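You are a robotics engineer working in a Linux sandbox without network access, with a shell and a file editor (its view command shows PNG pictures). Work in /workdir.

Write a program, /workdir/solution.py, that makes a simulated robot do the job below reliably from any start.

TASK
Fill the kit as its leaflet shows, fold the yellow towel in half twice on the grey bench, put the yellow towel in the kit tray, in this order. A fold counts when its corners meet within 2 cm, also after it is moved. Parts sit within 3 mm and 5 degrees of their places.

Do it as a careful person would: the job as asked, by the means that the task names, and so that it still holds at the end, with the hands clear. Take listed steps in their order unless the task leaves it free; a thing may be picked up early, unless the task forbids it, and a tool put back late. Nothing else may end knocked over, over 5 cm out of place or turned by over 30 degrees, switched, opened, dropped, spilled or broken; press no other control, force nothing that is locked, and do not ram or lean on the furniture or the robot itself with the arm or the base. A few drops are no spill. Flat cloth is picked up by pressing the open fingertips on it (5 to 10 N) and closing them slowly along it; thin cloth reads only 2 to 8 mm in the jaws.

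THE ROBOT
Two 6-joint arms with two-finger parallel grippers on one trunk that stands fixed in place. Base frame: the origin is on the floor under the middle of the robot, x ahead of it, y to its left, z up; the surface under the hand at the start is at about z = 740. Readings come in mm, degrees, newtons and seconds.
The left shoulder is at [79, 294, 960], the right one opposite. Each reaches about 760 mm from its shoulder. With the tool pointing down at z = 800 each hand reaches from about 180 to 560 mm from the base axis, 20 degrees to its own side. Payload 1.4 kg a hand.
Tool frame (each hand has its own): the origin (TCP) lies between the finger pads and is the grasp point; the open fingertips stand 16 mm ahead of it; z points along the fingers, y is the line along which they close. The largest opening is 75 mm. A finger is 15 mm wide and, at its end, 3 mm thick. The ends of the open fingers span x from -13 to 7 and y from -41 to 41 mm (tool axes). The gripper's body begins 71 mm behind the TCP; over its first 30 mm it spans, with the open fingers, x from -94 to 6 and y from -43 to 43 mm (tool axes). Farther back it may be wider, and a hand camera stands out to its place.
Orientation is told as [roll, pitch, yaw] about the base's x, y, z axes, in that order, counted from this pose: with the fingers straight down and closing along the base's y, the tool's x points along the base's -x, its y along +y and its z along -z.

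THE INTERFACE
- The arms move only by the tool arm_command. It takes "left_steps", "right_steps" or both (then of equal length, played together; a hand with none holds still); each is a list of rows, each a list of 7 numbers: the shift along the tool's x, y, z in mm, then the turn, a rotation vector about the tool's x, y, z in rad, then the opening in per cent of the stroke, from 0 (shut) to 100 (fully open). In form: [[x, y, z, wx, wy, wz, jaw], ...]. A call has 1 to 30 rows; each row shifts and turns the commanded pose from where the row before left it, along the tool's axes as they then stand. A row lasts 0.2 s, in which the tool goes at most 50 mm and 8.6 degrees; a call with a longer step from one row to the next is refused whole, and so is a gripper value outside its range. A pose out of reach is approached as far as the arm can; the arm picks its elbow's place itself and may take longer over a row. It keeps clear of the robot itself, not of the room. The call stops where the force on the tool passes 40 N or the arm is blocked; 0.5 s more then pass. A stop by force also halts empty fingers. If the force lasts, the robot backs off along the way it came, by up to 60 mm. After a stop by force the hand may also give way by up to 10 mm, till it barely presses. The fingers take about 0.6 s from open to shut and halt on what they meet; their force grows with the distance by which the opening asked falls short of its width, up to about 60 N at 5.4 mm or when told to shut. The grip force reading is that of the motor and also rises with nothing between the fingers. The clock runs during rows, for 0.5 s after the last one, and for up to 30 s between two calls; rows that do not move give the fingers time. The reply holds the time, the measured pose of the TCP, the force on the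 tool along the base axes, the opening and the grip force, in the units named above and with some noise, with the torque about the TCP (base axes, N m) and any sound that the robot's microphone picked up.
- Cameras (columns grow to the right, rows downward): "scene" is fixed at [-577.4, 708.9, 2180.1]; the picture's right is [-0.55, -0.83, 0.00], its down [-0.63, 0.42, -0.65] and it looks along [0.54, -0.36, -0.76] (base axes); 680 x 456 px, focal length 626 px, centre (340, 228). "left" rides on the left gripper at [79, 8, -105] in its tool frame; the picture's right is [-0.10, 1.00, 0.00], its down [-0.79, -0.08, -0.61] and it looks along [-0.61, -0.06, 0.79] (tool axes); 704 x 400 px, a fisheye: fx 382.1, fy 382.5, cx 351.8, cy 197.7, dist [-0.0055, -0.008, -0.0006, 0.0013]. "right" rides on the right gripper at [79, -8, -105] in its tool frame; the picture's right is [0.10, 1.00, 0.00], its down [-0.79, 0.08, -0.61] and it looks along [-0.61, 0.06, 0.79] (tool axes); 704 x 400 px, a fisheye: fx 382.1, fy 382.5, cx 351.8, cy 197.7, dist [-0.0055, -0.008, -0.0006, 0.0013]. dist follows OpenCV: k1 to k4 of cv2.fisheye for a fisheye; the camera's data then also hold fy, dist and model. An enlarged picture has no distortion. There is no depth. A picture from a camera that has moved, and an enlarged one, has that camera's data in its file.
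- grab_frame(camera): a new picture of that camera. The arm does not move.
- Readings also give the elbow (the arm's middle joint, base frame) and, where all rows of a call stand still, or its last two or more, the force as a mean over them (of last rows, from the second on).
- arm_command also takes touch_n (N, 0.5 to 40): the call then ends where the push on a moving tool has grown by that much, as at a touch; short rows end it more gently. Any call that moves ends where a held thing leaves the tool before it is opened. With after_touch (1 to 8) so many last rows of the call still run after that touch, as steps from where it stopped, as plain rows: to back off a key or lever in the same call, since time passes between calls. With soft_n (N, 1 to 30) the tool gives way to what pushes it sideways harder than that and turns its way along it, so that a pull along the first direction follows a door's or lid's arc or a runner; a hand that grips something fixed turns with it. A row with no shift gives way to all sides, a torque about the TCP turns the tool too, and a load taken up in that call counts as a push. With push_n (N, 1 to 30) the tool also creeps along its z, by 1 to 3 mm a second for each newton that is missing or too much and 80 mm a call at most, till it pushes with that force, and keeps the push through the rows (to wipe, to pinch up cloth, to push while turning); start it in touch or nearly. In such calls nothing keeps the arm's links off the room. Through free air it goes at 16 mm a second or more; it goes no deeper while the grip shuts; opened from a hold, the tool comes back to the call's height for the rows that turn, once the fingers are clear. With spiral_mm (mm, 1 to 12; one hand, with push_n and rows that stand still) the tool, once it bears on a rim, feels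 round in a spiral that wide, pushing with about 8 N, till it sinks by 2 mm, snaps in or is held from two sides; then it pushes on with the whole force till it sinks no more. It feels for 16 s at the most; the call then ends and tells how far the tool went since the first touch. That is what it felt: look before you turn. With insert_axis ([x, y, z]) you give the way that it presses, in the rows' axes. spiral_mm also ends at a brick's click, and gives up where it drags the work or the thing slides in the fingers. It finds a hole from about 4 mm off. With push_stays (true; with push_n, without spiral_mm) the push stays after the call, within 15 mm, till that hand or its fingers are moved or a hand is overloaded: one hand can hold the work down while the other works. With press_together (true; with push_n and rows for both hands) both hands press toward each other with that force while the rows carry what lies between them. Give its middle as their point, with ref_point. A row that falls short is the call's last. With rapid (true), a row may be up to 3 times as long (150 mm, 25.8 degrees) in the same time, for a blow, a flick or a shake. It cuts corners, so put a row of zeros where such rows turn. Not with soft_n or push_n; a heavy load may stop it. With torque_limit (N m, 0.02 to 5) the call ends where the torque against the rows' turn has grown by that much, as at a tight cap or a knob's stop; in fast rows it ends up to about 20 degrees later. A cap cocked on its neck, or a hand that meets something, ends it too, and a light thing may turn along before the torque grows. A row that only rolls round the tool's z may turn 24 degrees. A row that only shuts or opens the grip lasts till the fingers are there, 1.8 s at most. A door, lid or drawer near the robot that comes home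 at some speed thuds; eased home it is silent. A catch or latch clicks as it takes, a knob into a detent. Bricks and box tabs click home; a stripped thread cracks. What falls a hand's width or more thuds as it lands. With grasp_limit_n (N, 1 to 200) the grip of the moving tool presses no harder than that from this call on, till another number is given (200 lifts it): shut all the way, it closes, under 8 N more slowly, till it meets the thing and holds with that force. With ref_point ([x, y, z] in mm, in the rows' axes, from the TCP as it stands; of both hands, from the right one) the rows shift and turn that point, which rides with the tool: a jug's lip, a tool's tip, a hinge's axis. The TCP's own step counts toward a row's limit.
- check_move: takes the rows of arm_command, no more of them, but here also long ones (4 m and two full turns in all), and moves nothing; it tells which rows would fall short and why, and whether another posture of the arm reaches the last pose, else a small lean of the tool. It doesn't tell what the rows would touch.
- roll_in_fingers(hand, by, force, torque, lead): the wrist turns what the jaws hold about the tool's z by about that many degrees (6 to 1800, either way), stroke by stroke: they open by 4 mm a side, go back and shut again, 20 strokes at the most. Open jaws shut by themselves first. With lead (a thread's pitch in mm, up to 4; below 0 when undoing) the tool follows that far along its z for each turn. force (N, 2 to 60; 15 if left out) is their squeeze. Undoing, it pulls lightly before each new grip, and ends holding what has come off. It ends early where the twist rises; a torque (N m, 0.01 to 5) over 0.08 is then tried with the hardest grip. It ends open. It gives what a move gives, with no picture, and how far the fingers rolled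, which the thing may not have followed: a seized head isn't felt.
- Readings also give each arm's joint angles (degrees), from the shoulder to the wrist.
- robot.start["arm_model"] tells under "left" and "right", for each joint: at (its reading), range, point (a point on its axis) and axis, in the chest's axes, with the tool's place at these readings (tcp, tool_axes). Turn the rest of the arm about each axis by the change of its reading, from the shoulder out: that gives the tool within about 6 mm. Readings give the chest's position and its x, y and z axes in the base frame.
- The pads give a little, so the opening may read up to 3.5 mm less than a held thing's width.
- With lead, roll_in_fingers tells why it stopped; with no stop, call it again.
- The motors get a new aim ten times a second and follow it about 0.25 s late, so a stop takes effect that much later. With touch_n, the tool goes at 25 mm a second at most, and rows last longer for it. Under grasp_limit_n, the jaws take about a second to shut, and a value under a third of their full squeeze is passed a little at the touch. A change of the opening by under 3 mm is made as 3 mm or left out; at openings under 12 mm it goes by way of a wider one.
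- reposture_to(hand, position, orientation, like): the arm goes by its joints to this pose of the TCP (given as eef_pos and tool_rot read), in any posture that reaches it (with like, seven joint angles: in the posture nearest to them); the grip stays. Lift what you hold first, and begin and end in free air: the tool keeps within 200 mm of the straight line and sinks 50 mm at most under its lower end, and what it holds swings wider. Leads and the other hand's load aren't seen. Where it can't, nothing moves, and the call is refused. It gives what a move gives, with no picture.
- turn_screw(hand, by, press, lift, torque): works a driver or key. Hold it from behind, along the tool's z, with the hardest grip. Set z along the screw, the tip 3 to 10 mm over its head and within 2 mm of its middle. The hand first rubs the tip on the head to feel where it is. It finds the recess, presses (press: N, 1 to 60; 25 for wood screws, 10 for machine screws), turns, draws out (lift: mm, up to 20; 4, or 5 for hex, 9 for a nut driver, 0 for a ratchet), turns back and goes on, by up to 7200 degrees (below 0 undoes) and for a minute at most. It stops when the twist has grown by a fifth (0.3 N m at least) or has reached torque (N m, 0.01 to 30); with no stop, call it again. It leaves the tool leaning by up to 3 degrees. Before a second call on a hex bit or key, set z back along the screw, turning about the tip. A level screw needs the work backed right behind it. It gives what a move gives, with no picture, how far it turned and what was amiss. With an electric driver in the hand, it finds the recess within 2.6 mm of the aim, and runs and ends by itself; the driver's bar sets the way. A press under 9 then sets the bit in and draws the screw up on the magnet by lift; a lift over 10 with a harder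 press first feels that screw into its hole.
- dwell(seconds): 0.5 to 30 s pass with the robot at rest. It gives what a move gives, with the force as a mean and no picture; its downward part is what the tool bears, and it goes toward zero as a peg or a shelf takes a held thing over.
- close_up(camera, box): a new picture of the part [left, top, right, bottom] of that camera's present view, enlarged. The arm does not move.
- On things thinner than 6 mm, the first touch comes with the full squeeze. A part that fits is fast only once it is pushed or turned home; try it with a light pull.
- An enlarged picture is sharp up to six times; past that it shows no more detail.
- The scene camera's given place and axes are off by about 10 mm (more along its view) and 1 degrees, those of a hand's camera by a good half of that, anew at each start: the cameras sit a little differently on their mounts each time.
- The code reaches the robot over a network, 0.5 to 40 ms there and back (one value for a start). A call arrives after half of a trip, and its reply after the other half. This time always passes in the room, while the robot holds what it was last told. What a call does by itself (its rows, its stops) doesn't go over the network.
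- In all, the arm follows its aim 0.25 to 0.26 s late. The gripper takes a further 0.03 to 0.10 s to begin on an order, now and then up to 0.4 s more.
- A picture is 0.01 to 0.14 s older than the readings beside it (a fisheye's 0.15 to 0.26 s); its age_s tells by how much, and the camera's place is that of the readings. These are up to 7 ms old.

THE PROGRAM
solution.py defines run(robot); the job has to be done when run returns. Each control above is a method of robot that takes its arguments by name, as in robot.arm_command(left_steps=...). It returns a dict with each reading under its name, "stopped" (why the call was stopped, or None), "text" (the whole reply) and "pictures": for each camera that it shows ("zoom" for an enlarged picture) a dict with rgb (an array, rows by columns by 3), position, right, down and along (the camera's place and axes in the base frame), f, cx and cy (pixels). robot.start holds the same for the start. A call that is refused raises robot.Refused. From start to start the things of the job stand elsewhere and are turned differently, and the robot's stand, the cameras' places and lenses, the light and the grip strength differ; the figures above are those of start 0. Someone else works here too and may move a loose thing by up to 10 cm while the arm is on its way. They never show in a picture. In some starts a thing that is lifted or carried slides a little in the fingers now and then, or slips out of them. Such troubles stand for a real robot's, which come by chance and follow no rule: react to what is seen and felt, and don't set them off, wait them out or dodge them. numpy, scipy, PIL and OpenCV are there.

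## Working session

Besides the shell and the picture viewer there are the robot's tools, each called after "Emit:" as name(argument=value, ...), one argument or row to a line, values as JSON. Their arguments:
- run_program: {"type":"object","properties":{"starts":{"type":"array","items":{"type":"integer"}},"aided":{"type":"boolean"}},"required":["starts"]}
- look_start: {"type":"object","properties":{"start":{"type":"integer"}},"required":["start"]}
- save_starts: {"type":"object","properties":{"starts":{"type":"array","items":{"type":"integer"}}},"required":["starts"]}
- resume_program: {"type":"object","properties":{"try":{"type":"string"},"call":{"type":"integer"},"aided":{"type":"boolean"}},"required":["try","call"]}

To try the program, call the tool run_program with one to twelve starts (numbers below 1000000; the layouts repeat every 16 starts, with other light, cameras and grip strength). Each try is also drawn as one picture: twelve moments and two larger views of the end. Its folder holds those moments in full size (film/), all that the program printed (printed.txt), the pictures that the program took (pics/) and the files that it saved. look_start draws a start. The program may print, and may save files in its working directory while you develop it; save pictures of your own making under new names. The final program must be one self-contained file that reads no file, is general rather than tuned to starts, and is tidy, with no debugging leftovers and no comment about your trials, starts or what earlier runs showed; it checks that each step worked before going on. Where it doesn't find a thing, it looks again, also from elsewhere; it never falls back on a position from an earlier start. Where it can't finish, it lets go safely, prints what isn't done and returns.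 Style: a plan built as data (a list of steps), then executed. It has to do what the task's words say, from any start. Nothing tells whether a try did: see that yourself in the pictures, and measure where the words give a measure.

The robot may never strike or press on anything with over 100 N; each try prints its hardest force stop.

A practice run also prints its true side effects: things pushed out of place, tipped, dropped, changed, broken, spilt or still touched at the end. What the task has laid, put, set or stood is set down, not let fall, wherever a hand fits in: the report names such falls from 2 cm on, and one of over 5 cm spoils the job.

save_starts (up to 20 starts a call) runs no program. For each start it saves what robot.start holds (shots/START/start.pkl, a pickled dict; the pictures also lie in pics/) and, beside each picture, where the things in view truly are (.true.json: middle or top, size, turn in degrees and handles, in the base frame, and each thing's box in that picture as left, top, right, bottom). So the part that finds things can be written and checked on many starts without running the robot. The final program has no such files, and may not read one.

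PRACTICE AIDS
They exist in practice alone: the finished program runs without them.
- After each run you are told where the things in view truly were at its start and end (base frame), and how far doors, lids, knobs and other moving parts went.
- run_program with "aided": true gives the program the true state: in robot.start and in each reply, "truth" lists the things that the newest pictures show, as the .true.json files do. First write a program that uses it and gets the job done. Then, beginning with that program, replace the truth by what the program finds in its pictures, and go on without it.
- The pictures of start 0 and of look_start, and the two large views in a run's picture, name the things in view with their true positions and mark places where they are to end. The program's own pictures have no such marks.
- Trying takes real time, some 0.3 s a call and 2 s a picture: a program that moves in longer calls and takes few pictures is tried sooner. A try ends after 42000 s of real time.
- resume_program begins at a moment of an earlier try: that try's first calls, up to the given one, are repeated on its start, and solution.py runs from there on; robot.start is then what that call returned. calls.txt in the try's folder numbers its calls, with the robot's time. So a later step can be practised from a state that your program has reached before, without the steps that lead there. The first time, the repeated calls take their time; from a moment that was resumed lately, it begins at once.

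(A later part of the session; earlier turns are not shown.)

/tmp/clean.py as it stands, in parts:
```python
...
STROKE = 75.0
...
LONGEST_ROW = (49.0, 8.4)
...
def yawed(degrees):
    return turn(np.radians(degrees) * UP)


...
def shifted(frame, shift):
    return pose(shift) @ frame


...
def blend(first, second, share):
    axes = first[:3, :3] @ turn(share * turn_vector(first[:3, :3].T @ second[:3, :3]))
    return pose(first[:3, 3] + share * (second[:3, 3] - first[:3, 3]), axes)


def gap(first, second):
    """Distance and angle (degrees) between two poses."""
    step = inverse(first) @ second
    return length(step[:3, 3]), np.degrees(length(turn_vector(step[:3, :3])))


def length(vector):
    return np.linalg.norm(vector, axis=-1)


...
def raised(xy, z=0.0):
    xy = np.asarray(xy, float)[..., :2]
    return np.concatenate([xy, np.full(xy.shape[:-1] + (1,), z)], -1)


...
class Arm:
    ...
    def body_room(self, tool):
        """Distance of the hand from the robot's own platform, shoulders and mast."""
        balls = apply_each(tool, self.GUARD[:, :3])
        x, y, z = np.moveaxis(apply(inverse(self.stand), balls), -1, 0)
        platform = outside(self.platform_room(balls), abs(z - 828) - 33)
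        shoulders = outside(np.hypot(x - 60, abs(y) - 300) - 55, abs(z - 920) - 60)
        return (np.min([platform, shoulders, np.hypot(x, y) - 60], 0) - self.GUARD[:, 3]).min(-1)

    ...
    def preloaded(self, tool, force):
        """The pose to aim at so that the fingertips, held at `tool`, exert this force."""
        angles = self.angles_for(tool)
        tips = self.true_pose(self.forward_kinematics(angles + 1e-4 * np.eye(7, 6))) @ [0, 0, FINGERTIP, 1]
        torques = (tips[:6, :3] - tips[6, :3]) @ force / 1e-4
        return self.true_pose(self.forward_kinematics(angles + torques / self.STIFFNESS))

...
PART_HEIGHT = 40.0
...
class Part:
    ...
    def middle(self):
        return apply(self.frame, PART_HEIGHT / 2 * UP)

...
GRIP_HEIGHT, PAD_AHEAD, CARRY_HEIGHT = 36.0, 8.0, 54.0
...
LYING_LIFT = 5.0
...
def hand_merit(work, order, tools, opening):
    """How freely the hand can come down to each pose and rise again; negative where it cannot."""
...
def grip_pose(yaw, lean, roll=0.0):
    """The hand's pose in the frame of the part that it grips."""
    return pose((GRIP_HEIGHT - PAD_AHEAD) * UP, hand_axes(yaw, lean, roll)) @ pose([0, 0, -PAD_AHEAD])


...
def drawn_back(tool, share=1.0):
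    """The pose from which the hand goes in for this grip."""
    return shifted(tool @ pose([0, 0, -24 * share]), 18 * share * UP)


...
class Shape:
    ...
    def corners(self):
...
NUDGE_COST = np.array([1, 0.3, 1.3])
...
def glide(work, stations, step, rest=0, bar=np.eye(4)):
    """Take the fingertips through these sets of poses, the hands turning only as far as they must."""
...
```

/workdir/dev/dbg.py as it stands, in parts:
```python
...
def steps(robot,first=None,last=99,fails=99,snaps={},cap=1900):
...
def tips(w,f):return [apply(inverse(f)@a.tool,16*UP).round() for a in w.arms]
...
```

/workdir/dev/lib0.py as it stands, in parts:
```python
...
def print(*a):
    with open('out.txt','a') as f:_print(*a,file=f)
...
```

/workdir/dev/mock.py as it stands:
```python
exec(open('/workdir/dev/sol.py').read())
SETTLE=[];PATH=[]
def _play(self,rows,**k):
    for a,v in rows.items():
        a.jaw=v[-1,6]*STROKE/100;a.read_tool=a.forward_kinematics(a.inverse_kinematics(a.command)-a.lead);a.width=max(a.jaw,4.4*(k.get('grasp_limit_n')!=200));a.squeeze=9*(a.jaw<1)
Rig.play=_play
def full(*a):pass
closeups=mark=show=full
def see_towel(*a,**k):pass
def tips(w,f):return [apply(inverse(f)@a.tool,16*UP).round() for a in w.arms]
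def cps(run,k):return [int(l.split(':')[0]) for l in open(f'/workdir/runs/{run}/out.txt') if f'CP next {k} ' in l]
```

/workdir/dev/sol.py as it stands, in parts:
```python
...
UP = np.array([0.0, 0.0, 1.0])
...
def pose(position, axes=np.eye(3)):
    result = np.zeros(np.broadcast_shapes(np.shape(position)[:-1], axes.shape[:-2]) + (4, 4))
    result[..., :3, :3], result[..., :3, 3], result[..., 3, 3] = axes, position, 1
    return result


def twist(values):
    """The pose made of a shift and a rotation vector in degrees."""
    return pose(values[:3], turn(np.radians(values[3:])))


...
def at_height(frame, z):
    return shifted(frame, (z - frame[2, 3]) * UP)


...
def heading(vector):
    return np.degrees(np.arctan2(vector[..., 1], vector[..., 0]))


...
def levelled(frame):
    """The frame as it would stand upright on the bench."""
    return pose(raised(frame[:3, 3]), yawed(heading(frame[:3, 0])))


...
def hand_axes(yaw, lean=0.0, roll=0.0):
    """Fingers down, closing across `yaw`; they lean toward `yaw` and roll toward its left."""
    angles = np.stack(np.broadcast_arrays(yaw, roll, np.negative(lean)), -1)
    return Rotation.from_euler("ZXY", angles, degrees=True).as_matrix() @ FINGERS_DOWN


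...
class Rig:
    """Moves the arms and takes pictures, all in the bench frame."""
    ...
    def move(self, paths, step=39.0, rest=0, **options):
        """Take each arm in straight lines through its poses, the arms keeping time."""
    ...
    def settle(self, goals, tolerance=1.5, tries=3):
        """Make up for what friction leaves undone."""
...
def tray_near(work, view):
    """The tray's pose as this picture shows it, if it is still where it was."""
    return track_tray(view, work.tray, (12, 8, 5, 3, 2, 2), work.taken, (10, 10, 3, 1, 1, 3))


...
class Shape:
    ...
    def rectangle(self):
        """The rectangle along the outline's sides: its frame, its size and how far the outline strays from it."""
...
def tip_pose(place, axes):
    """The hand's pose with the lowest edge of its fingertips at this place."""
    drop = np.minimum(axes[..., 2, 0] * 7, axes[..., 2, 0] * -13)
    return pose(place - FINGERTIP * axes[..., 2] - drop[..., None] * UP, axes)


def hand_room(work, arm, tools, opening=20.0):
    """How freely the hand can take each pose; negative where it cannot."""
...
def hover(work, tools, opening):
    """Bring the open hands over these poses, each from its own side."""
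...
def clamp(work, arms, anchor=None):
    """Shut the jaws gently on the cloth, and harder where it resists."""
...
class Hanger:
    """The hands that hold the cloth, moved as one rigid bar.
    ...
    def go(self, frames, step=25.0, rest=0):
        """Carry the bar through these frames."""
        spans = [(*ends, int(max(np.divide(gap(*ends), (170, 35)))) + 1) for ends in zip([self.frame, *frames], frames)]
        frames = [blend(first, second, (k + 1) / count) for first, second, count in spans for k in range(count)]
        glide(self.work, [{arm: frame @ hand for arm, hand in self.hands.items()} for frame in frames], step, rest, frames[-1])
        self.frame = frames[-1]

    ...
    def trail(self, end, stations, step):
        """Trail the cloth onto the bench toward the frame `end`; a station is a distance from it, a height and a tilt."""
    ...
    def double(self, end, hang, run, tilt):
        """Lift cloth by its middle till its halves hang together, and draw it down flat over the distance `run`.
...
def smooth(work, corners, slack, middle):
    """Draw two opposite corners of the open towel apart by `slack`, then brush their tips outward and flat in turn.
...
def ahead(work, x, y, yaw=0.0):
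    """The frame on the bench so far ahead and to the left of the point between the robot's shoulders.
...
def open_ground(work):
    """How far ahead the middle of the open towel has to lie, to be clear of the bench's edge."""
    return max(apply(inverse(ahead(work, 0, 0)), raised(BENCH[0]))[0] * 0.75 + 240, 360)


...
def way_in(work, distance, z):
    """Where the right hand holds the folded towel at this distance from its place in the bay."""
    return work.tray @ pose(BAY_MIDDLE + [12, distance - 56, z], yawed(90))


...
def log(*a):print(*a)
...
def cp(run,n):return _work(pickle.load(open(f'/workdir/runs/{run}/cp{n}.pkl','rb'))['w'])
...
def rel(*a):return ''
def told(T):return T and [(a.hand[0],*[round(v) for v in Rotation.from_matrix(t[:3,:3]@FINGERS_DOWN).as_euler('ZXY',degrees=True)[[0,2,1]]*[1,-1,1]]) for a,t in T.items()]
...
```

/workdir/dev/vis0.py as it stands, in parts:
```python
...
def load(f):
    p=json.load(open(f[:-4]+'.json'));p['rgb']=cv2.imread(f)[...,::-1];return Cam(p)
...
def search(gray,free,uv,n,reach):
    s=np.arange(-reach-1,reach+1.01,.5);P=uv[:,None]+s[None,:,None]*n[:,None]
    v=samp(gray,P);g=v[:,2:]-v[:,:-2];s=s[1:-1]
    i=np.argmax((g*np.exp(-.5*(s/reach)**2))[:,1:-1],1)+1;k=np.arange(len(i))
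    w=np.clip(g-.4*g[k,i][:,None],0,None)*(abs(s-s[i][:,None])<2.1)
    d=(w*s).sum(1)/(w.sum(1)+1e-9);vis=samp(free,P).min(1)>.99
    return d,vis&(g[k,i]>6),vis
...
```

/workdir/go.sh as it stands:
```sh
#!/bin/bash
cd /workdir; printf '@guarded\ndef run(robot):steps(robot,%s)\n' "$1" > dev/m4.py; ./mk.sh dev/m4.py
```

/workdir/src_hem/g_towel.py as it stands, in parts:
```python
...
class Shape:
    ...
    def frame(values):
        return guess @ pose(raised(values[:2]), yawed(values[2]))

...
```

```bash
cd /workdir; grep -v " bar " runs/181*/out.txt | cut -c1-200
```

```text
436: pinch 'r', 4.6
439: roll12 ['r', 0, 23, -1]
439: hung 0.0/39.5N z204 4.6/11.1N z160 [40,33,8] [[-13,9,-7],[-14,14,-7],[-13,29,-3]] SPREAD 32
440: laid 0.0/39.2N z204 4.6/12.1N z20 [62,-38,1] [[-10,13,1],[-13,17,1],[-9,15,4]] SPREAD 21
443: roll6 ['r', 0, 29, -1]
443: hung 0.0/39.5N z204 4.6/11.7N z162 [55,34,14] [[-8,7,-8],[-11,10,-10],[-8,22,-3]] SPREAD 24
444: laid 0.0/39.3N z204 4.6/12.4N z19 [61,-35,1] [[-10,13,0],[-9,15,2],[-8,14,5]] SPREAD 18
447: roll18 ['r', -3, 17, 6]
447: hung 0.0/38.8N z204 4.6/11.6N z159 [27,39,2] [[-12,18,-1],[-10,22,-1],[-9,26,3]] SPREAD 28
448: laid 0.0/39.1N z204 4.6/12.4N z20 [49,-32,1] [[-5,11,1],[2,12,3],[3,10,6]] SPREAD 13
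451: roll0 ['r', 0, 35, -1]
451: hung 0.0/39.0N z204 4.6/11.7N z161 [67,43,19] [[-8,7,-9],[-8,11,-10],[-7,20,-2]] SPREAD 21
452: laid 0.0/39.4N z204 4.6/12.5N z20 [63,-38,1] [[-9,15,1],[-10,17,1],[-9,15,4]] SPREAD 20
455: roll12 ['r', 0, 23, -1]
455: hung 0.0/39.3N z204 4.6/11.7N z157 [41,39,4] [[-13,15,-3],[-15,21,-3],[-12,23,-1]] SPREAD 26
456: laid 0.0/39.3N z204 4.6/12.3N z19 [57,-33,1] [[-5,12,2],[-3,13,3],[-3,11,5]] SPREAD 14
457: real time 131
```

```bash
cd /workdir && grep -n "^def yawed" -A4 src/a_base.py; grep -n "^def twist" -A5 src/a_base.py; grep -n "^def pose" -A10 src/a_base.py; ./ed <<'EOF'
h=F('h')
h.rep('''        """Trail the cloth onto the bench toward the frame `end`; a station is a distance from it, a height and a tilt."""
        frames = [end @ twist([x, 0, z, 0, -tilt, 0]) for x, z, tilt in stations]
''','''        """Trail the cloth onto the bench toward the frame `end`; a station is a distance, a height, a dip and a tilt."""
        frames = [end @ twist([x, 0, z, dip, -tilt, 0]) for x, z, dip, tilt in stations]
''')
h.rep('[(min(x, run), z, 0) for x, z in stations]','[(min(x, run), z, 0, 0) for x, z in stations]')
h.sub('    def double(self, end, hang, run, tilt):','def smooth(work, corners','''    def double(self, end, hang, run, dip=0, tilt=0):
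        """Lift cloth by its middle till its halves hang together, and draw it down flat over the distance `run`.

        The ends brush the bench for a long way first, so that no corner is tucked under. The bar begins with its
        right end lowered by the angle `dip`, and ends laid over by the angle `tilt`.
        """
        self.go([at_height(self.frame, z) for z in (60, hang + 35)], 15)
        log('lifted', told({arm: arm.tool for arm in self.hands}), tips(self.work, levelled(self.frame)), rel(levelled(self.frame)))
        self.go([end @ twist([run, 0, hang + 30, dip, 0, 0])], 22)
        self.trail(end, [(run, hang + 12, dip, 0), (run - 20, hang - 3, dip, 0), (run - 75, hang - 27, dip, tilt / 5),
                         (20, 18, 0, tilt), (0, 9, 0, tilt)], 15)


''')
f=F('i')
f.rep('hanger.double(end, depth / 2 - 15, 225, 40)','hanger.double(end, depth / 2 - 15, 225, tilt=40)')
f.sub('def fold_again(work):','''    hover(work, {arm: grip}, 62)''','''def plan_second_fold(work, frame, run, dip):
    """The grip on the ridge, and the place to lay the towel; that is slewed toward the robot if the arm falls short."""
    slews, leans = (axis.ravel() for axis in np.meshgrid(np.arange(0, 21, 5), np.arange(0, 45, 4)))
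    grips = frame @ tip_pose([16, 3, 11], hand_axes(0, leans))
    ends = np.array([way_in(work, 100, 3) @ twist([0, 0, 0, 0, 0, slew]) @ pose([128, 0, 0]) for slew in slews])
    hands = tip_pose(10 * UP, hand_axes(-90, leans))
    stations = grips, ends @ twist([run, 0, 175, dip, 0, 0]) @ hands, ends @ hands
    room = np.min([hand_room(work, work.right, tools) for tools in stations], 0)
    best = np.argmax(np.minimum(room, 4) - 0.01 * (leans + 1.2 * slews))
    log('second', slews[best], leans[best], room[best])
    return grips[best], ends[best]


def fold_again(work):
    """Lift the doubled towel by its ridge and lay it down doubled again, the new crease toward the tray.

    The loose corners touch the bench first, which keeps them together. The crease is left standing up, so that
    the fingers can take all four layers again.
    """
    arm, (frame, size, _), (width, depth) = work.right, work.towel.rectangle(), work.towel_size
    run, dip = 205, 14
    grip, end = plan_second_fold(work, frame, run, dip)
''')
f.rep('hanger.double(end, size[1] / 2 + 3, run, 0)','hanger.double(end, size[1] / 2 + 11, run, dip)')
f.rep('Hanger(work, [arm], heading(way_in(work, 0, 0)[:3, 0]))','Hanger(work, [arm], work.towel_trailing)')
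EOF
./go.sh 'fails=1,cap=700,last=20'; cat > dev/y1.py <<'EOF'
exec(open('/workdir/dev/sol.py').read())
import glob,re
for r in ['171_start%d'%s for s in (87,88,89,90,91,92,93,94,95,96)]+['179_start%d'%s for s in (146,99,100,101,102,113)]:
    C={int(re.search(r'cp(\d+)',f)[1]):pickle.load(open(f,'rb'))['k'] for f in glob.glob(f'/workdir/runs/{r}/cp*.pkl')}
    n=max(C,key=lambda n:(C[n]==16,C[n]<19,n));w=cp(r,n)
    f=w.towel.rectangle()[0] if C[n]==16 else ahead(w,open_ground(w)/2+105+45,10)
    print(r,C[n],end=' ');plan_second_fold(w,f,205,14)
EOF
python3 dev/y1.py
```

```text
46:def yawed(degrees):
47-    return turn(np.radians(degrees) * UP)
48-
49-
50-def pose(position, axes=np.eye(3)):
56:def twist(values):
57-    """The pose made of a shift and a rotation vector in degrees."""
58-    return pose(values[:3], turn(np.radians(values[3:])))
59-
60-
61-def inverse(frame):
50:def pose(position, axes=np.eye(3)):
51-    result = np.zeros(np.broadcast_shapes(np.shape(position)[:-1], axes.shape[:-2]) + (4, 4))
52-    result[..., :3, :3], result[..., :3, 3], result[..., 3, 3] = axes, position, 1
53-    return result
54-
55-
56-def twist(values):
57-    """The pose made of a shift and a rotation vector in degrees."""
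58-    return pose(values[:3], turn(np.radians(values[3:])))
59-
60-
171_start87 11 second 20 32 10.0
171_start88 16 second 5 32 5.525367207382229
171_start89 16 second 5 24 8.045748448499982
171_start90 10 second 15 24 8.442820367759655
171_start91 16 second 15 32 6.151137193698567
171_start92 16 second 5 24 4.95629121347737
171_start93 16 second 10 28 8.800478279009797
171_start94 10 second 20 16 4.4729684637674
171_start95 10 second 15 32 6.724040789315875
171_start96 16 second 15 28 4.957377741474692
179_start146 10 second 0 8 6.819359842865078
179_start99 16 second 0 32 8.424147255874106
179_start100 10 second 5 24 5.14598242203405
179_start101 10 second 5 24 5.859095449982909
179_start102 16 second 10 28 8.246070562389107
179_start113 16 second 10 28 7.361941444750428
```

```bash
cd /workdir && sed -i 's|size\[1\] / 2 + 11, run, dip|size[1] / 2 + 9, run, dip|' src/i_fold.py && ./go.sh 'fails=1,cap=700,last=20'
```

```text
(no output)
```

Emit:
resume_program(
  try="171_start91",
  call=429,
  aided=true,
)

```text
start 91: the program ran to its end; ended at 1034 s after 47 calls; force stops 0; side effects: none; picture: runs/182_start91/film.png
truly, at the start (base frame, mm): red plum stamp middle [572.0, -308.0, 760.0], turned -174.0 degrees; blue wave stamp middle [640.0, -223.0, 760.0], turned 39.0 degrees; green pine stamp middle [423.0, -368.0, 760.0], turned 5.0 degrees; purple iris stamp middle [440.0, -276.0, 760.0], turned 77.0 degrees; red ink jar middle [359.0, -236.0, 760.0], turned 89.0 degrees; blue ink jar middle [669.0, -369.0, 760.0], turned 170.0 degrees; green ink jar middle [510.0, -262.0, 760.0], turned -135.0 degrees; yellow towel middle [484.0, 264.0, 761.0], its own corners [[507.0, 295.0, 741.0], [512.0, 177.0, 745.0], [497.0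, 196.0, 800.0], [373.0, 349.0, 741.0]], 26% lying open; grey bench top [635.0, 130.0, 740.0], turned 90.0 degrees; kit tray top [549.0, -55.0, 745.0], turned 90.0 degrees; kit tray middle [495.0, -55.0, 753.0], turned -90.0 degrees
truly, at the end (base frame, mm): red plum stamp middle [365.0, -318.0, 765.0], turned -90.0 degrees; blue wave stamp middle [365.0, -370.0, 765.0], turned -91.0 degrees; green pine stamp middle [366.0, -421.0, 765.0], turned -90.0 degrees; purple iris stamp middle [364.0, -473.0, 765.0], turned -90.0 degrees; red ink jar middle [416.0, -333.0, 765.0], turned -131.0 degrees; blue ink jar middle [415.0, -395.0, 765.0], turned -177.0 degrees; green ink jar middle [416.0, -460.0, 765.0], turned -92.0 degrees; yellow towel middle [553.0, -399.0, 749.0], its own corners [[627.0, -320.0, 746.0], [618.0, -311.0, 747.0], [619.0, -310.0, 749.0], [620.0, -316.0, 752.0]], 26% lying open; grey bench top [635.0, 130.0, 740.0], turned 90.0 degrees; kit tray top [555.0, -397.0, 745.0], turned 90.0 degrees; kit leaflet middle [816.0, -100.0, 873.0], turned -90.0 degrees; kit tray middle [501.0, -396.0, 753.0], turned -90.0 degrees
```

```bash
cd /workdir; cut -c1-200 runs/182*/out.txt; grep -n "def track_tray" -A42 src/b_tray.py | cut -d- -f2- | cut -c1-170; grep -n "def refind_tray" -A22 src/*.py | cut -d- -f3- | cut -c1-170
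```

```text
429: second 15 32 6.15
437: pinch 'r', 4.6
437: grip ['r', 0, 32, 0] [16. 4. 15.] [[84,-125,6],[80,-127,1],[86,129,1],[87,131,3]]
439: lifted ['r', -1, 31, -1] [[557., 230., 205.], [-2., -1., 181.]] [[-4,-68,43],[3,-56,31],[7,-55,30],[25,-58,37]]
441: bar [[654., 127., 205.], [-1., 3., 164.]] [[0,-35,13],[5,-22,5],[9,-18,4],[27,-20,10]]
441: hung 0.0/38.9N z205 4.6/11.5N z164 [19,34,13] [[-14,2,-8],[-18,5,-9],[-21,23,-3]] SPREAD 31
442: laid 0.0/38.8N z205 4.6/11.4N z20 [66,-36,1] [[-16,12,0],[-13,15,1],[-13,15,3]] SPREAD 20
448: CP next 17 fold_again t 973.4 71
452: shape 0.15 [-4. -87.] 108 [92. 161.] 5 [-1, 6, 3, 4] [66,-36,1] [[-17,11,0],[-13,14,2],[-12,12,4]] SPREAD 20
457: CP next 18 check_stack t 990.6 110
462: pinch 'r', 5.9
467: out 0.0/39.3N z204 20.5/0.1N z88 [132,-265,6] [[-9,9,1],[-8,10,3],[-7,4,6]] SPREAD 13
468: CP next 19 stow_towel t 1019.0 182
471: shape 0.26 [52. -345.] 94 [170. 161.] 7 [4, 7, 9, 8] [132,-265,6] [[-9,9,1],[-8,10,3],[-7,4,6]] SPREAD 13
476: CP next 20 check_tray t 1034.5 193
476: real time 194
118:def track_tray(view, guess, reaches, taken=(), freedom=(30, 30, 30, 6, 6, 6)):
    """The tray's pose in this picture, or None if it isn't near the guess."""
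    frame, fitting, share = fit_edges(view, brightness(view.rgb), guess, lambda eye: tray_edges(eye, taken),
                                      reaches, freedom)
    view.dbg = (fitting, round(share, 2))
    return frame if fitting > 90 and share > 0.62 or fitting > 45 and share > 0.85 else None


def tray_template(yaw, step, taken):
    """The dark foam with its pale rim and pockets, from above."""
    points = grid([-140, -140], [140, 140], step) @ yawed(yaw)[:2, :2] + FOAM_MIDDLE[:2]
    off = abs(points - FOAM_MIDDLE[:2]) - FOAM_HALF
    inside, pale = off.max(-1) < TRAY_WALL, off.max(-1) > 0
    for kind, middle in POCKETS:
        pale |= length(points - middle) < HALF_WIDTH[kind]
    for middle in taken:
        inside &= length(points - middle) > 22
    template = inside * (pale - pale[inside].mean())
    return template.astype(np.float32), inside.astype(np.float32)


def search_tray(view, taken=(), step=5.0):
    """The tray's pose from anywhere in this picture, or None."""
    points = raised(grid(view.eye[:2] - 550, view.eye[:2] + 550, step), FOAM_TOP)
    colours, seen = view.colours(points)
    if not seen.any():
        return None
    plan = brightness(np.where(seen[..., None], colours, np.median(colours[seen])))
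    matches = []
    for yaw in range(0, 360, 6):
        template, inside = tray_template(yaw, step, taken)
        mean, square = (cv2.filter2D(plan ** power, -1, inside / inside.sum()) for power in (1, 2))
        score = cv2.filter2D(plan, -1, template) / np.sqrt(np.maximum(square - mean ** 2, 0) + 200)
        best = np.unravel_index(np.argmax(score), score.shape)
        matches.append((score[best], pose(points[best], yawed(yaw)) @ pose(-FOAM_MIDDLE)))
    matches.sort(key=lambda match: -match[0])
    for (_, guess), first in itertools.product(matches[:5], (8, 16)):
        frame = track_tray(view, guess, (first, first, 8, 6, 4, 3, 2, 2), taken)
        if frame is not None:
            return frame
    return None
src/c_cell.py:216:def refind_tray(work):
    """Look where the tray stands now."""
    for shift, arm in itertools.product(([0, 0, 0], [0, -90, 0], [0, 90, 0], [90, 0, 0]), work.arms[::-1]):
        work.park(work.other(arm))
        work.face(arm, foam_marks(work) + shift, border=50, within=450)
        view = work.look(arm)
        tray = track_tray(view, work.tray, (12, 8, 5, 3, 2, 2), work.taken)
        tray = search_tray(view, work.taken) if tray is None else tray
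        if tray is not None:
            log('refind', arm.hand, tray[:3, 3], heading(tray[:3, 0]))
            work.tray = levelled(tray)
            return
    raise Failure("the kit tray was lost from sight")


def drag_tray(work, goal, opening):
    """Take the tray by its side wall, near the middle if that is free, and draw it to this pose."""
    arm = work.right
    x, lean = (values.ravel() for values in np.meshgrid(np.arange(-15, 130, 20), np.arange(-20, 45, 4)))
    grips = tip_pose(x[:, None] * [1, 0, 0] + [0, TRAY_WALL / 2 - TRAY_HALF[1], 11], hand_axes(0, lean))
    trays = [shifted(blend(work.tray, goal, share), z * UP) for share in np.linspace(0, 1, 9) for z in (0, 50)]
    room = np.min([np.minimum(hand_room(work, arm, tray @ grips, 30), arm.body_room(tray @ grips) - 20) for tray in trays], 0)
    grip = grips[np.argmax(np.minimum(room, 1) - 0.01 * abs(lean) - 0.01 * x)]
```

```bash
cd /workdir && ./ed <<'EOF'
f=F('f')
f.rep('''    arm, tray = work.right, work.tray
    for clearance in (22, 18):''','''    arm, tray = work.right, None
    for clearance in (22, 18):''')
f.rep('''        tray = tray_near(work, view)
        log('  hold\'''','''        seen = tray_near(work, view)
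        tray = tray if seen is None else seen
        log('  hold\'''')
EOF
cat > dev/x2.py <<'EOF'
@guarded
def run(robot):
    work=steps(robot,last=16);Rig.k=16
    arm, (frame, size, _) = work.right, work.towel.rectangle()
    grip, end = plan_second_fold(work, frame, 205, 20)
    hover(work, {arm: grip}, 62)
    work.move({arm: [grip]}, 9, 1)
    work.settle({arm: grip})
    clamp(work, [arm])
    h = Hanger(work, [arm], heading(frame[:3, 1]))
    for dip,extra in ((14,9),(0,3),(14,3),(20,9),(8,3)):
        log('DIP',dip,extra);h.double(end,size[1]/2+extra,205,dip)
EOF
./mk.sh dev/x2.py; grep "CP next 16" runs/179_start1{02,03,13}/out.txt
```

```text
runs/179_start102/out.txt:449: CP next 16 raise_ridge t 1016.0 1242
runs/179_start103/out.txt:435: CP next 16 raise_ridge t 960.3 1261
runs/179_start113/out.txt:372: CP next 16 raise_ridge t 817.3 915
```

Emit:
resume_program(
  try="179_start102",
  call=449,
  aided=true,
)

```text
start 102: the program ran to its end; ended at 1097 s after 27 calls; force stops 0; side effects: kit towel is still touched; picture: runs/183_start102/film.png
truly, at the start (base frame, mm): red plum stamp middle [323.0, -384.0, 760.0], turned 69.0 degrees; blue wave stamp middle [600.0, -374.0, 760.0], turned -72.0 degrees; green pine stamp middle [373.0, -404.0, 760.0], turned 176.0 degrees; purple iris stamp middle [329.0, -480.0, 760.0], turned 167.0 degrees; red ink jar middle [482.0, -445.0, 760.0], turned 16.0 degrees; blue ink jar middle [387.0, -516.0, 760.0], turned 17.0 degrees; green ink jar middle [554.0, -443.0, 760.0], turned 67.0 degrees; yellow towel middle [415.0, 136.0, 760.0], its own corners [[443.0, 154.0, 741.0], [408.0, 50.0, 752.0], [431.0, 61.0, 792.0], [341.0, 261.0, 741.0]], 26% lying open; grey bench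 top [585.0, -20.0, 740.0], turned 90.0 degrees; kit tray top [499.0, -205.0, 745.0], turned 90.0 degrees; kit tray middle [445.0, -205.0, 753.0], turned -90.0 degrees
truly, at the end (base frame, mm): red plum stamp middle [308.0, -326.0, 765.0], turned -89.0 degrees; blue wave stamp middle [308.0, -378.0, 765.0], turned -89.0 degrees; green pine stamp middle [309.0, -430.0, 765.0], turned -88.0 degrees; purple iris stamp middle [310.0, -483.0, 765.0], turned -89.0 degrees; red ink jar middle [358.0, -340.0, 765.0], turned -31.0 degrees; blue ink jar middle [359.0, -403.0, 765.0], turned -57.0 degrees; green ink jar middle [360.0, -468.0, 765.0], turned -171.0 degrees; yellow towel middle [475.0, -171.0, 749.0], its own corners [[542.0, -128.0, 741.0], [521.0, -105.0, 741.0], [534.0, -81.0, 741.0], [530.0, -78.0, 742.0]], 23% lying open; grey bench top [585.0, -20.0, 740.0], turned 90.0 degrees; kit tray top [499.0, -401.0, 745.0], turned 91.0 degrees; kit tray middle [445.0, -402.0, 753.0], turned -89.0 degrees; kit leaflet middle [780.0, -172.0, 873.0], turned -94.0 degrees
```

```bash
cd /workdir; grep -v "lifted\|hung" runs/183*/out.txt | cut -c1-200; python3 strip.py dev/clean.py; awk 'length>120' dev/clean.py
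```

```text
449: second 5 40 7.92
456: pinch 'r', 4.9
456: DIP 14 9
459: bar [[621., 238., 205.], [-2., 2., 166.]] [[-20,-29,18],[-7,-25,7],[7,-28,10],[8,-24,10]]
460: laid 0.0/38.1N z205 4.9/11.8N z20 [92,105,1] [[-8,16,0],[-3,18,3],[-5,19,4]] SPREAD 20
460: DIP 0 3
463: bar [[621., 238., 205.], [-1., 2., 159.]] [[-25,-60,21],[-19,-58,11],[1,-56,10],[0,-58,12]]
464: laid 0.0/38.0N z205 4.9/11.6N z20 [101,104,1] [[-11,16,0],[-9,18,4],[-15,22,4]] SPREAD 27
464: DIP 14 3
467: bar [[621., 238., 205.], [2., 4., 160.]] [[-25,-27,13],[-20,-22,5],[-3,-25,4],[2,-22,4]]
468: laid 0.0/38.5N z205 4.9/12.2N z20 [92,105,1] [[-18,-2,0],[-3,20,2],[-6,22,3]] SPREAD 27
468: DIP 20 9
471: bar [[621., 238., 205.], [1., 1., 164.]] [[-24,-15,14],[-18,-3,15],[0,-16,6],[7,-10,7]]
472: laid 0.0/37.8N z205 4.9/12.3N z19 [92,76,1] [[-18,24,0],[-3,47,0],[-5,49,1]] SPREAD 49
472: DIP 8 3
475: bar [[621., 238., 205.], [1., 3., 159.]] [[-31,-35,19],[-22,-27,14],[-1,-39,5],[3,-37,5]]
476: laid 0.0/38.2N z205 4.9/11.7N z20 [97,77,1] [[-21,23,0],[-8,47,0],[-12,50,1]] SPREAD 51
476: real time 1155
unused in parts_in {'eye'}
unused in fit_part {'eye'}
undefined set()
2532 lines; over 120: 23 longest 142 ; dbg []
            commands.append(blend(commands[-1], command, 1 / max(1, *np.divide(gap(commands[-1], command), LONGEST_ROW))))
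    room = np.min([np.minimum(hand_room(work, arm, tray @ grips, 30), arm.body_room(tray @ grips) - 20) for tray in trays], 0)
    higher = pose(part.frame[2, :3] * [LYING_LIFT, LYING_LIFT, (2 * GRIP_HEIGHT - PART_HEIGHT) * (part.frame[2, 2] < -0.5)])
    ease = np.min([hand_merit(work, order, lying @ twist([-LYING_LIFT, 0, 0, slew, 0, 0]) @ grip_pose(0, 52), STROKE / 2)
    return np.array([place @ pose([0, 0, 0], yawed(yaw)) for place in lying[ease > 0] for yaw in range(0, 360, 90)]).reshape(-1, 4, 4)
    """Take a part that gives no proper grip just as it comes between the wide open fingers, and lay it on the free bench."""
    neighbours = [order for order, part in work.parts.items() if order not in pending and length(part.place - place) < 90]
    """The towel's outline on the bench: points a cell apart, running anticlockwise, and its share of the open towel's area."""
        mask = cv2.morphologyEx(np.uint8(mask), cv2.MORPH_CLOSE, cv2.getStructuringElement(cv2.MORPH_ELLIPSE, (27, 27)), borderValue=0) | mask
        for outward, slack in itertools.product(self.trailing + np.arange(-76, 77, 4), (8, 20, 40, 70) if len(places) else ()):
    cloth = dyed | white | (~on_bench & (yellowness > 0.62 * np.median(np.r_[yellowness[yellowness > 0.5], [0.8] * 500])))
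    mended = cv2.morphologyEx(np.uint8(cloth), cv2.MORPH_CLOSE, cv2.getStructuringElement(cv2.MORPH_ELLIPSE, (31, 15)), borderValue=0)
NUDGES = np.array(sorted(itertools.product(range(-72, 73, 8), repeat=3), key=lambda angles: length(NUDGE_COST * angles)))
    """The poses nearest to these that the hands can take with their fingertips in the same places, short of the leaflet."""
        glide(self.work, [{arm: frame @ hand for arm, hand in self.hands.items()} for frame in frames], step, rest, frames[-1])
        """Trail the cloth onto the bench toward the frame `end`; a station is a distance, a height, a dip and a tilt."""
        stations = [(run, hang + 30), (run - 30, hang - 10), (0.8 * hang, 0.75 * hang), (0.48 * hang, 0.45 * hang), (20, 55)]
    draws = sum(raised(np.clip(total / 2 + lines @ (middle[:2, 3] - tips.mean(0)), *sorted((0, total)))[:, None] * lines)
        work.move({arm: [shifted(tool, draw + 6 * UP), *paths[arm][:2], arm.preloaded(shifted(tool, end), -5 * UP)]}, step=8)
    corners = sorted(shape.corners(), key=lambda corner: corner.doubt - length(corner.tip - middle) / 20 + work.random.uniform())
    spots = [(corner.tip, corner.inward) for corner in corners] + [(tip, heading(middle - tip)) for tip in shape.points[::30]]
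    bite, *stations = ({arm: frame @ tip_pose([x - width / 2, 2, z], hand_axes(0, 15))} for x, z in ((16, 0), (16, 36), (-24, 36)))
        work.move({arm: [drawn_back(arm.tool), at_height(work.outward(arm, drawn_back(arm.tool), 60 * (len(low) - 1)), 110)]
```

```bash
cd /workdir && grep -n "commands.append(blend" -B3 -A2 src/a_base.py; grep -n "mended = " -B6 -A4 src/g_towel.py; cat strip.py
```

```text
270-        for angles in self.allowed(self.angles_for(np.array(tools))):
271-            self.lead, last = np.clip(self.lead + 4 * (angles - last), -self.FRICTION, self.FRICTION), angles
272-            command = self.forward_kinematics(angles + self.lead)
273:            commands.append(blend(commands[-1], command, 1 / max(1, *np.divide(gap(commands[-1], command), LONGEST_ROW))))
274-        self.command = commands[-1]
275-        steps = inverse(commands[:-1]) @ commands[1:]
145-    for channel, brightest in zip((green, blue), picture.max((0, 1))[1:]):
146-        bench = local_mean(channel, on_bench & (away > 12), 20)
147-        white |= on_bench & (away < 22) & (channel > np.clip((bench + brightest) / 2, 1.06 * bench, 1.22 * bench))
148-    # The tray's wood is yellowish too, but pale where it is lit; the floor is as red as the towel's print.
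149-    yellowness = np.maximum(green - blue, red - green) * (seen & (~off_bench | (hue > 35)))
150-    cloth = dyed | white | (~on_bench & (yellowness > 0.62 * np.median(np.r_[yellowness[yellowness > 0.5], [0.8] * 500])))
151:    mended = cv2.morphologyEx(np.uint8(cloth), cv2.MORPH_CLOSE, cv2.getStructuringElement(cv2.MORPH_ELLIPSE, (31, 15)), borderValue=0)
152-    return seen, cloth | (seen & off_bench & (mended > 0))
153-
154-
155-def see_towel(work, level=2.0, convex=False, beyond=None):
import ast,glob,re,sys
from collections import Counter
src=''.join(open(f).read() for f in sorted(glob.glob('/workdir/src/[a-y]_*.py')))
L=src.split('\n');drop=set()
for n in ast.walk(ast.parse(src)):
    if isinstance(n,(ast.Expr,ast.Assign,ast.AugAssign)):
        t=ast.unparse(n)
        if re.match(r'(log|say|full|show|mark|closeups|snap|peek)\(|work\.tag =|VIEWS|SETTLE|o = \[\]|o\.append|\w+\.dbg =|\w+ = \w+\.dbg',t):drop|=set(range(n.lineno-1,n.end_lineno))
out='\n'.join(l for k,l in enumerate(L) if k not in drop).rstrip('\n')+'\n'
out=re.sub(r'\n{4,}','\n\n\n',out)
T=ast.parse(out);open(sys.argv[1],'w').write(out)
words=Counter(n.id if isinstance(n,ast.Name) else n.attr for n in ast.walk(T) if isinstance(n,(ast.Name,ast.Attribute)) and isinstance(n.ctx,ast.Load))
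import builtins
defined=set(dir(builtins))
for n in ast.walk(T):
    name=n.name if isinstance(n,(ast.FunctionDef,ast.ClassDef)) else (n.asname or n.name) if isinstance(n,ast.alias) else n.id if isinstance(n,ast.Name) and isinstance(n.ctx,ast.Store) else n.attr if isinstance(n,ast.Attribute) and isinstance(n.ctx,ast.Store) else n.arg if isinstance(n,ast.arg) else n.name if isinstance(n,ast.ExceptHandler) else None
    defined.add(name)
    if name and not words[name] and name[0]!='_' and name!='run':print('unused',name,getattr(n,'lineno',''))
    if isinstance(n,ast.FunctionDef):
        ld={m.id for m in ast.walk(n) if isinstance(m,ast.Name) and isinstance(m.ctx,ast.Load)}
        u={m.id if isinstance(m,ast.Name) else m.arg for m in ast.walk(n) if isinstance(m,(ast.Name,ast.arg))}-ld-{'_'}
        if u:print('unused in',n.name,u)
print('undefined',{n.id for n in ast.walk(T) if isinstance(n,ast.Name)}-defined)
print(len(out.split('\n')),'lines; over 120:',sum(len(l)>120 for l in out.split('\n')),'longest',max(map(len,out.split('\n'))),'; dbg' ,re.findall(r".*(?:dbg|truth|Rig\.).*",out))
```

```bash
cd /workdir && cp -r src dev/src_before_tidy && ./ed <<'EOF'
F('i').rep('run, dip = 205, 14','run, dip = 205, 12').rep('size[1] / 2 + 9, run, dip','size[1] / 2 + 10, run, dip')
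F('a').rep('''            commands.append(blend(commands[-1], command, 1 / max(1, *np.divide(gap(commands[-1], command), LONGEST_ROW))))
''','''            excess = max(1, *np.divide(gap(commands[-1], command), LONGEST_ROW))
            commands.append(blend(commands[-1], command, 1 / excess))
''')
F('c').rep('''    room = np.min([np.minimum(hand_room(work, arm, tray @ grips, 30), arm.body_room(tray @ grips) - 20) for tray in trays], 0)
''','''    room = np.min([(hand_room(work, arm, tray @ grips, 30), arm.body_room(tray @ grips) - 20)
                   for tray in trays], (0, 1))
''')
f=F('f')
f.rep('''    higher = pose(part.frame[2, :3] * [LYING_LIFT, LYING_LIFT, (2 * GRIP_HEIGHT - PART_HEIGHT) * (part.frame[2, 2] < -0.5)])
''','''    upended = part.frame[2, 2] < -0.5
    higher = pose(part.frame[2, :3] * [LYING_LIFT, LYING_LIFT, (2 * GRIP_HEIGHT - PART_HEIGHT) * upended])
''')
f.sub('''    ease = np.min([hand_merit(work, order, lying @''','''

def best_goal''','''    tools = [lying @ twist([-LYING_LIFT, 0, 0, slew, 0, 0]) @ grip_pose(0, 52) for slew in (-20, 20)]
    ease = np.min([hand_merit(work, order, slewed, STROKE / 2) for slewed in tools], 0)
    rolls = np.array([pose([0, 0, 0], yawed(yaw)) for yaw in range(0, 360, 90)])
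    return (lying[ease > 0, None] @ rolls).reshape(-1, 4, 4)
''')
f.rep('Take a part that gives no proper grip just as it comes between the wide open fingers, and lay it on the free bench.','Take a part that gives no proper grip as it comes between the wide open fingers, and lay it on the bench.')
f.rep('''    neighbours = [order for order, part in work.parts.items() if order not in pending and length(part.place - place) < 90]
''','''    neighbours = [order for order, part in work.parts.items()
                  if order not in pending and length(part.place - place) < 90]
''')
g=F('g')
g.rep('''    """The towel's outline on the bench: points a cell apart, running anticlockwise, and its share of the open towel's area."""''','''    """The towel's outline: points a cell apart, running anticlockwise, and its share of the open towel's area."""''')
g.rep('''@dataclass
class Corner:''','''def closed(mask, size):
    """The mask with its gaps filled where an ellipse of this size does not fit in."""
    ellipse = cv2.getStructuringElement(cv2.MORPH_ELLIPSE, size)
    return cv2.morphologyEx(np.uint8(mask), cv2.MORPH_CLOSE, ellipse, borderValue=0) | mask


@dataclass
class Corner:''')
g.rep('''        mask = cv2.morphologyEx(np.uint8(mask), cv2.MORPH_CLOSE, cv2.getStructuringElement(cv2.MORPH_ELLIPSE, (27, 27)), borderValue=0) | mask
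        contours = cv2.findContours(mask, ''','''        contours = cv2.findContours(closed(mask, (27, 27)), ''')
g.rep('''        for outward, slack in itertools.product(self.trailing + np.arange(-76, 77, 4), (8, 20, 40, 70) if len(places) else ()):
''','''        if not len(places):
            return []
        for outward, slack in itertools.product(self.trailing + np.arange(-76, 77, 4), (8, 20, 40, 70)):
''')
g.sub('''    cloth = dyed | white | (~on_bench''','''

def see_towel''','''    usual = np.median(np.r_[yellowness[yellowness > 0.5], [0.8] * 500])
    cloth = dyed | white | (~on_bench & (yellowness > 0.62 * usual))
    return seen, cloth | (seen & off_bench & (closed(cloth, (31, 15)) > 0))
''')
h=F('h')
h.rep('''NUDGES = np.array(sorted(itertools.product(range(-72, 73, 8), repeat=3), key=lambda angles: length(NUDGE_COST * angles)))''','''NUDGES = np.array(sorted(itertools.product(range(-72, 73, 8), repeat=3), key=lambda turns: length(NUDGE_COST * turns)))''')
h.rep('The poses nearest to these that the hands can take with their fingertips in the same places, short of the leaflet.','The nearest poses that the hands can take with their fingertips in the same places, short of the leaflet.')
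h.rep('''        glide(self.work, [{arm: frame @ hand for arm, hand in self.hands.items()} for frame in frames], step, rest, frames[-1])
''','''        stations = [{arm: frame @ hand for arm, hand in self.hands.items()} for frame in frames]
        glide(self.work, stations, step, rest, frames[-1])
''')
h.rep('Trail the cloth onto the bench toward the frame `end`; a station is a distance, a height, a dip and a tilt.','Trail the cloth onto the bench toward the frame `end`; a station is a distance, height, dip and tilt.')
h.rep('''        stations = [(run, hang + 30), (run - 30, hang - 10), (0.8 * hang, 0.75 * hang), (0.48 * hang, 0.45 * hang), (20, 55)]
''','''        stations = [(run, hang + 30), (run - 30, hang - 10), (0.8 * hang, 0.75 * hang), (0.48 * hang, 0.45 * hang),
                    (20, 55)]
''')
h.rep('''    draws = sum(raised(np.clip(total / 2 + lines @ (middle[:2, 3] - tips.mean(0)), *sorted((0, total)))[:, None] * lines)
''','''    astray = middle[:2, 3] - tips.mean(0)
    draws = sum(raised(np.clip(total / 2 + lines @ astray, *sorted((0, total)))[:, None] * lines)
''')
h.rep('''        work.move({arm: [shifted(tool, draw + 6 * UP), *paths[arm][:2], arm.preloaded(shifted(tool, end), -5 * UP)]}, step=8)
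''','''        pressing = arm.preloaded(shifted(tool, end), -5 * UP)
        work.move({arm: [shifted(tool, draw + 6 * UP), *paths[arm][:2], pressing]}, step=8)
''')
i=F('i')
i.rep('''    corners = sorted(shape.corners(), key=lambda corner: corner.doubt - length(corner.tip - middle) / 20 + work.random.uniform())
    spots = [(corner.tip, corner.inward) for corner in corners] + [(tip, heading(middle - tip)) for tip in shape.points[::30]]
''','''    corners = sorted(shape.corners(),
                     key=lambda corner: corner.doubt - length(corner.tip - middle) / 20 + work.random.uniform())
    spots = [(corner.tip, corner.inward) for corner in corners]
    spots += [(tip, heading(middle - tip)) for tip in shape.points[::30]]
''')
i.rep('''    bite, *stations = ({arm: frame @ tip_pose([x - width / 2, 2, z], hand_axes(0, 15))} for x, z in ((16, 0), (16, 36), (-24, 36)))
''','''    bite, *stations = ({arm: frame @ tip_pose([x - width / 2, 2, z], hand_axes(0, 15))}
                       for x, z in ((16, 0), (16, 36), (-24, 36)))
''')
F('j').rep('''        work.move({arm: [drawn_back(arm.tool), at_height(work.outward(arm, drawn_back(arm.tool), 60 * (len(low) - 1)), 110)]
''','''        aside = 60 * (len(low) - 1)
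        work.move({arm: [drawn_back(arm.tool), at_height(work.outward(arm, drawn_back(arm.tool), aside), 110)]
''')
EOF
./go.sh 'fails=3,cap=2600'; python3 strip.py dev/clean.py; awk 'length>120' dev/clean.py; grep -n "\bclosed\b" dev/clean.py; cat dev/l4.py | head -60
```

```text
unused in parts_in {'eye'}
unused in fit_part {'eye'}
undefined set()
2552 lines; over 120: 0 longest 120 ; dbg []
1643:def closed(mask, size):
1674:        contours = cv2.findContours(closed(mask, (27, 27)), cv2.RETR_EXTERNAL, cv2.CHAIN_APPROX_NONE)[0]
1789:    return seen, cloth | (seen & off_bench & (closed(cloth, (31, 15)) > 0))
exec(open('mock.py').read())
import glob,sys
def cp(r,n):
    f=min(glob.glob(f'../runs/{r}/cp*.pkl'),key=lambda f:abs(int(f.split('cp')[-1][:-4])-n));w=_work(pickle.load(open(f,'rb'))['w']);w.call=lambda *a,**k:0;return w
if __name__=='__main__':
  for r,n in(('169_start98',465),('169_start75',420),('169_start81',440),('169_start83',690),('169_start86',550),('169_start79',470),('169_start84',410),('169_start78',540)):
    w=cp(r,n);ends = [ahead(w, open_ground(w) / 2 + 105, y) for y in (10, 30, 50, 70)];right_hem = raised(grid([0, -185], [250, -185], 25))
    print(r,w.leaflet[0][:2,3],round(heading(w.leaflet[0][:3,0])),round(w.leaflet[1]),[w.leaflet_room(apply(e,right_hem)).min().round() for e in ends],round(w.towel.share,2))
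    corner = min(w.towel.quadrangle(), key=lambda corner: toward(corner.inward) @ toward(forward(w) + 45))
    frame=pose(raised(corner.apex, 1), yawed(corner.inward - 45));marks = apply(frame, raised([[-40, -40], [-20, 40], [40, -20], [-20, 130], [130, -20]]));w.swing=lambda *a:1
    for a in w.arms:a.read_tool=a.forward_kinematics(a.angles_for(w.parking(a)))
    print('  ',corner.apex,[[int(w.face(a, marks, within=480, normal=unit(raised(toward(corner.inward), 0.55)), steepness=0.8).sum()) for _ in range(3)] for a in w.arms])
    if '98' in r:
        for e in ends:
            for x,z in((225,180),(150,120),(0,9)):
                f=e@pose([x,0,z]);T=eased(w,{w.left:f@tip_pose(np.array([0,122.,0]),hand_axes(-90)),w.right:f@tip_pose(np.array([0,-122.,0]),hand_axes(-90))},f);print('   ',e[:2,3],x,told(T),[hand_room(w,a,t[None]).round() for a,t in T.items()])
```

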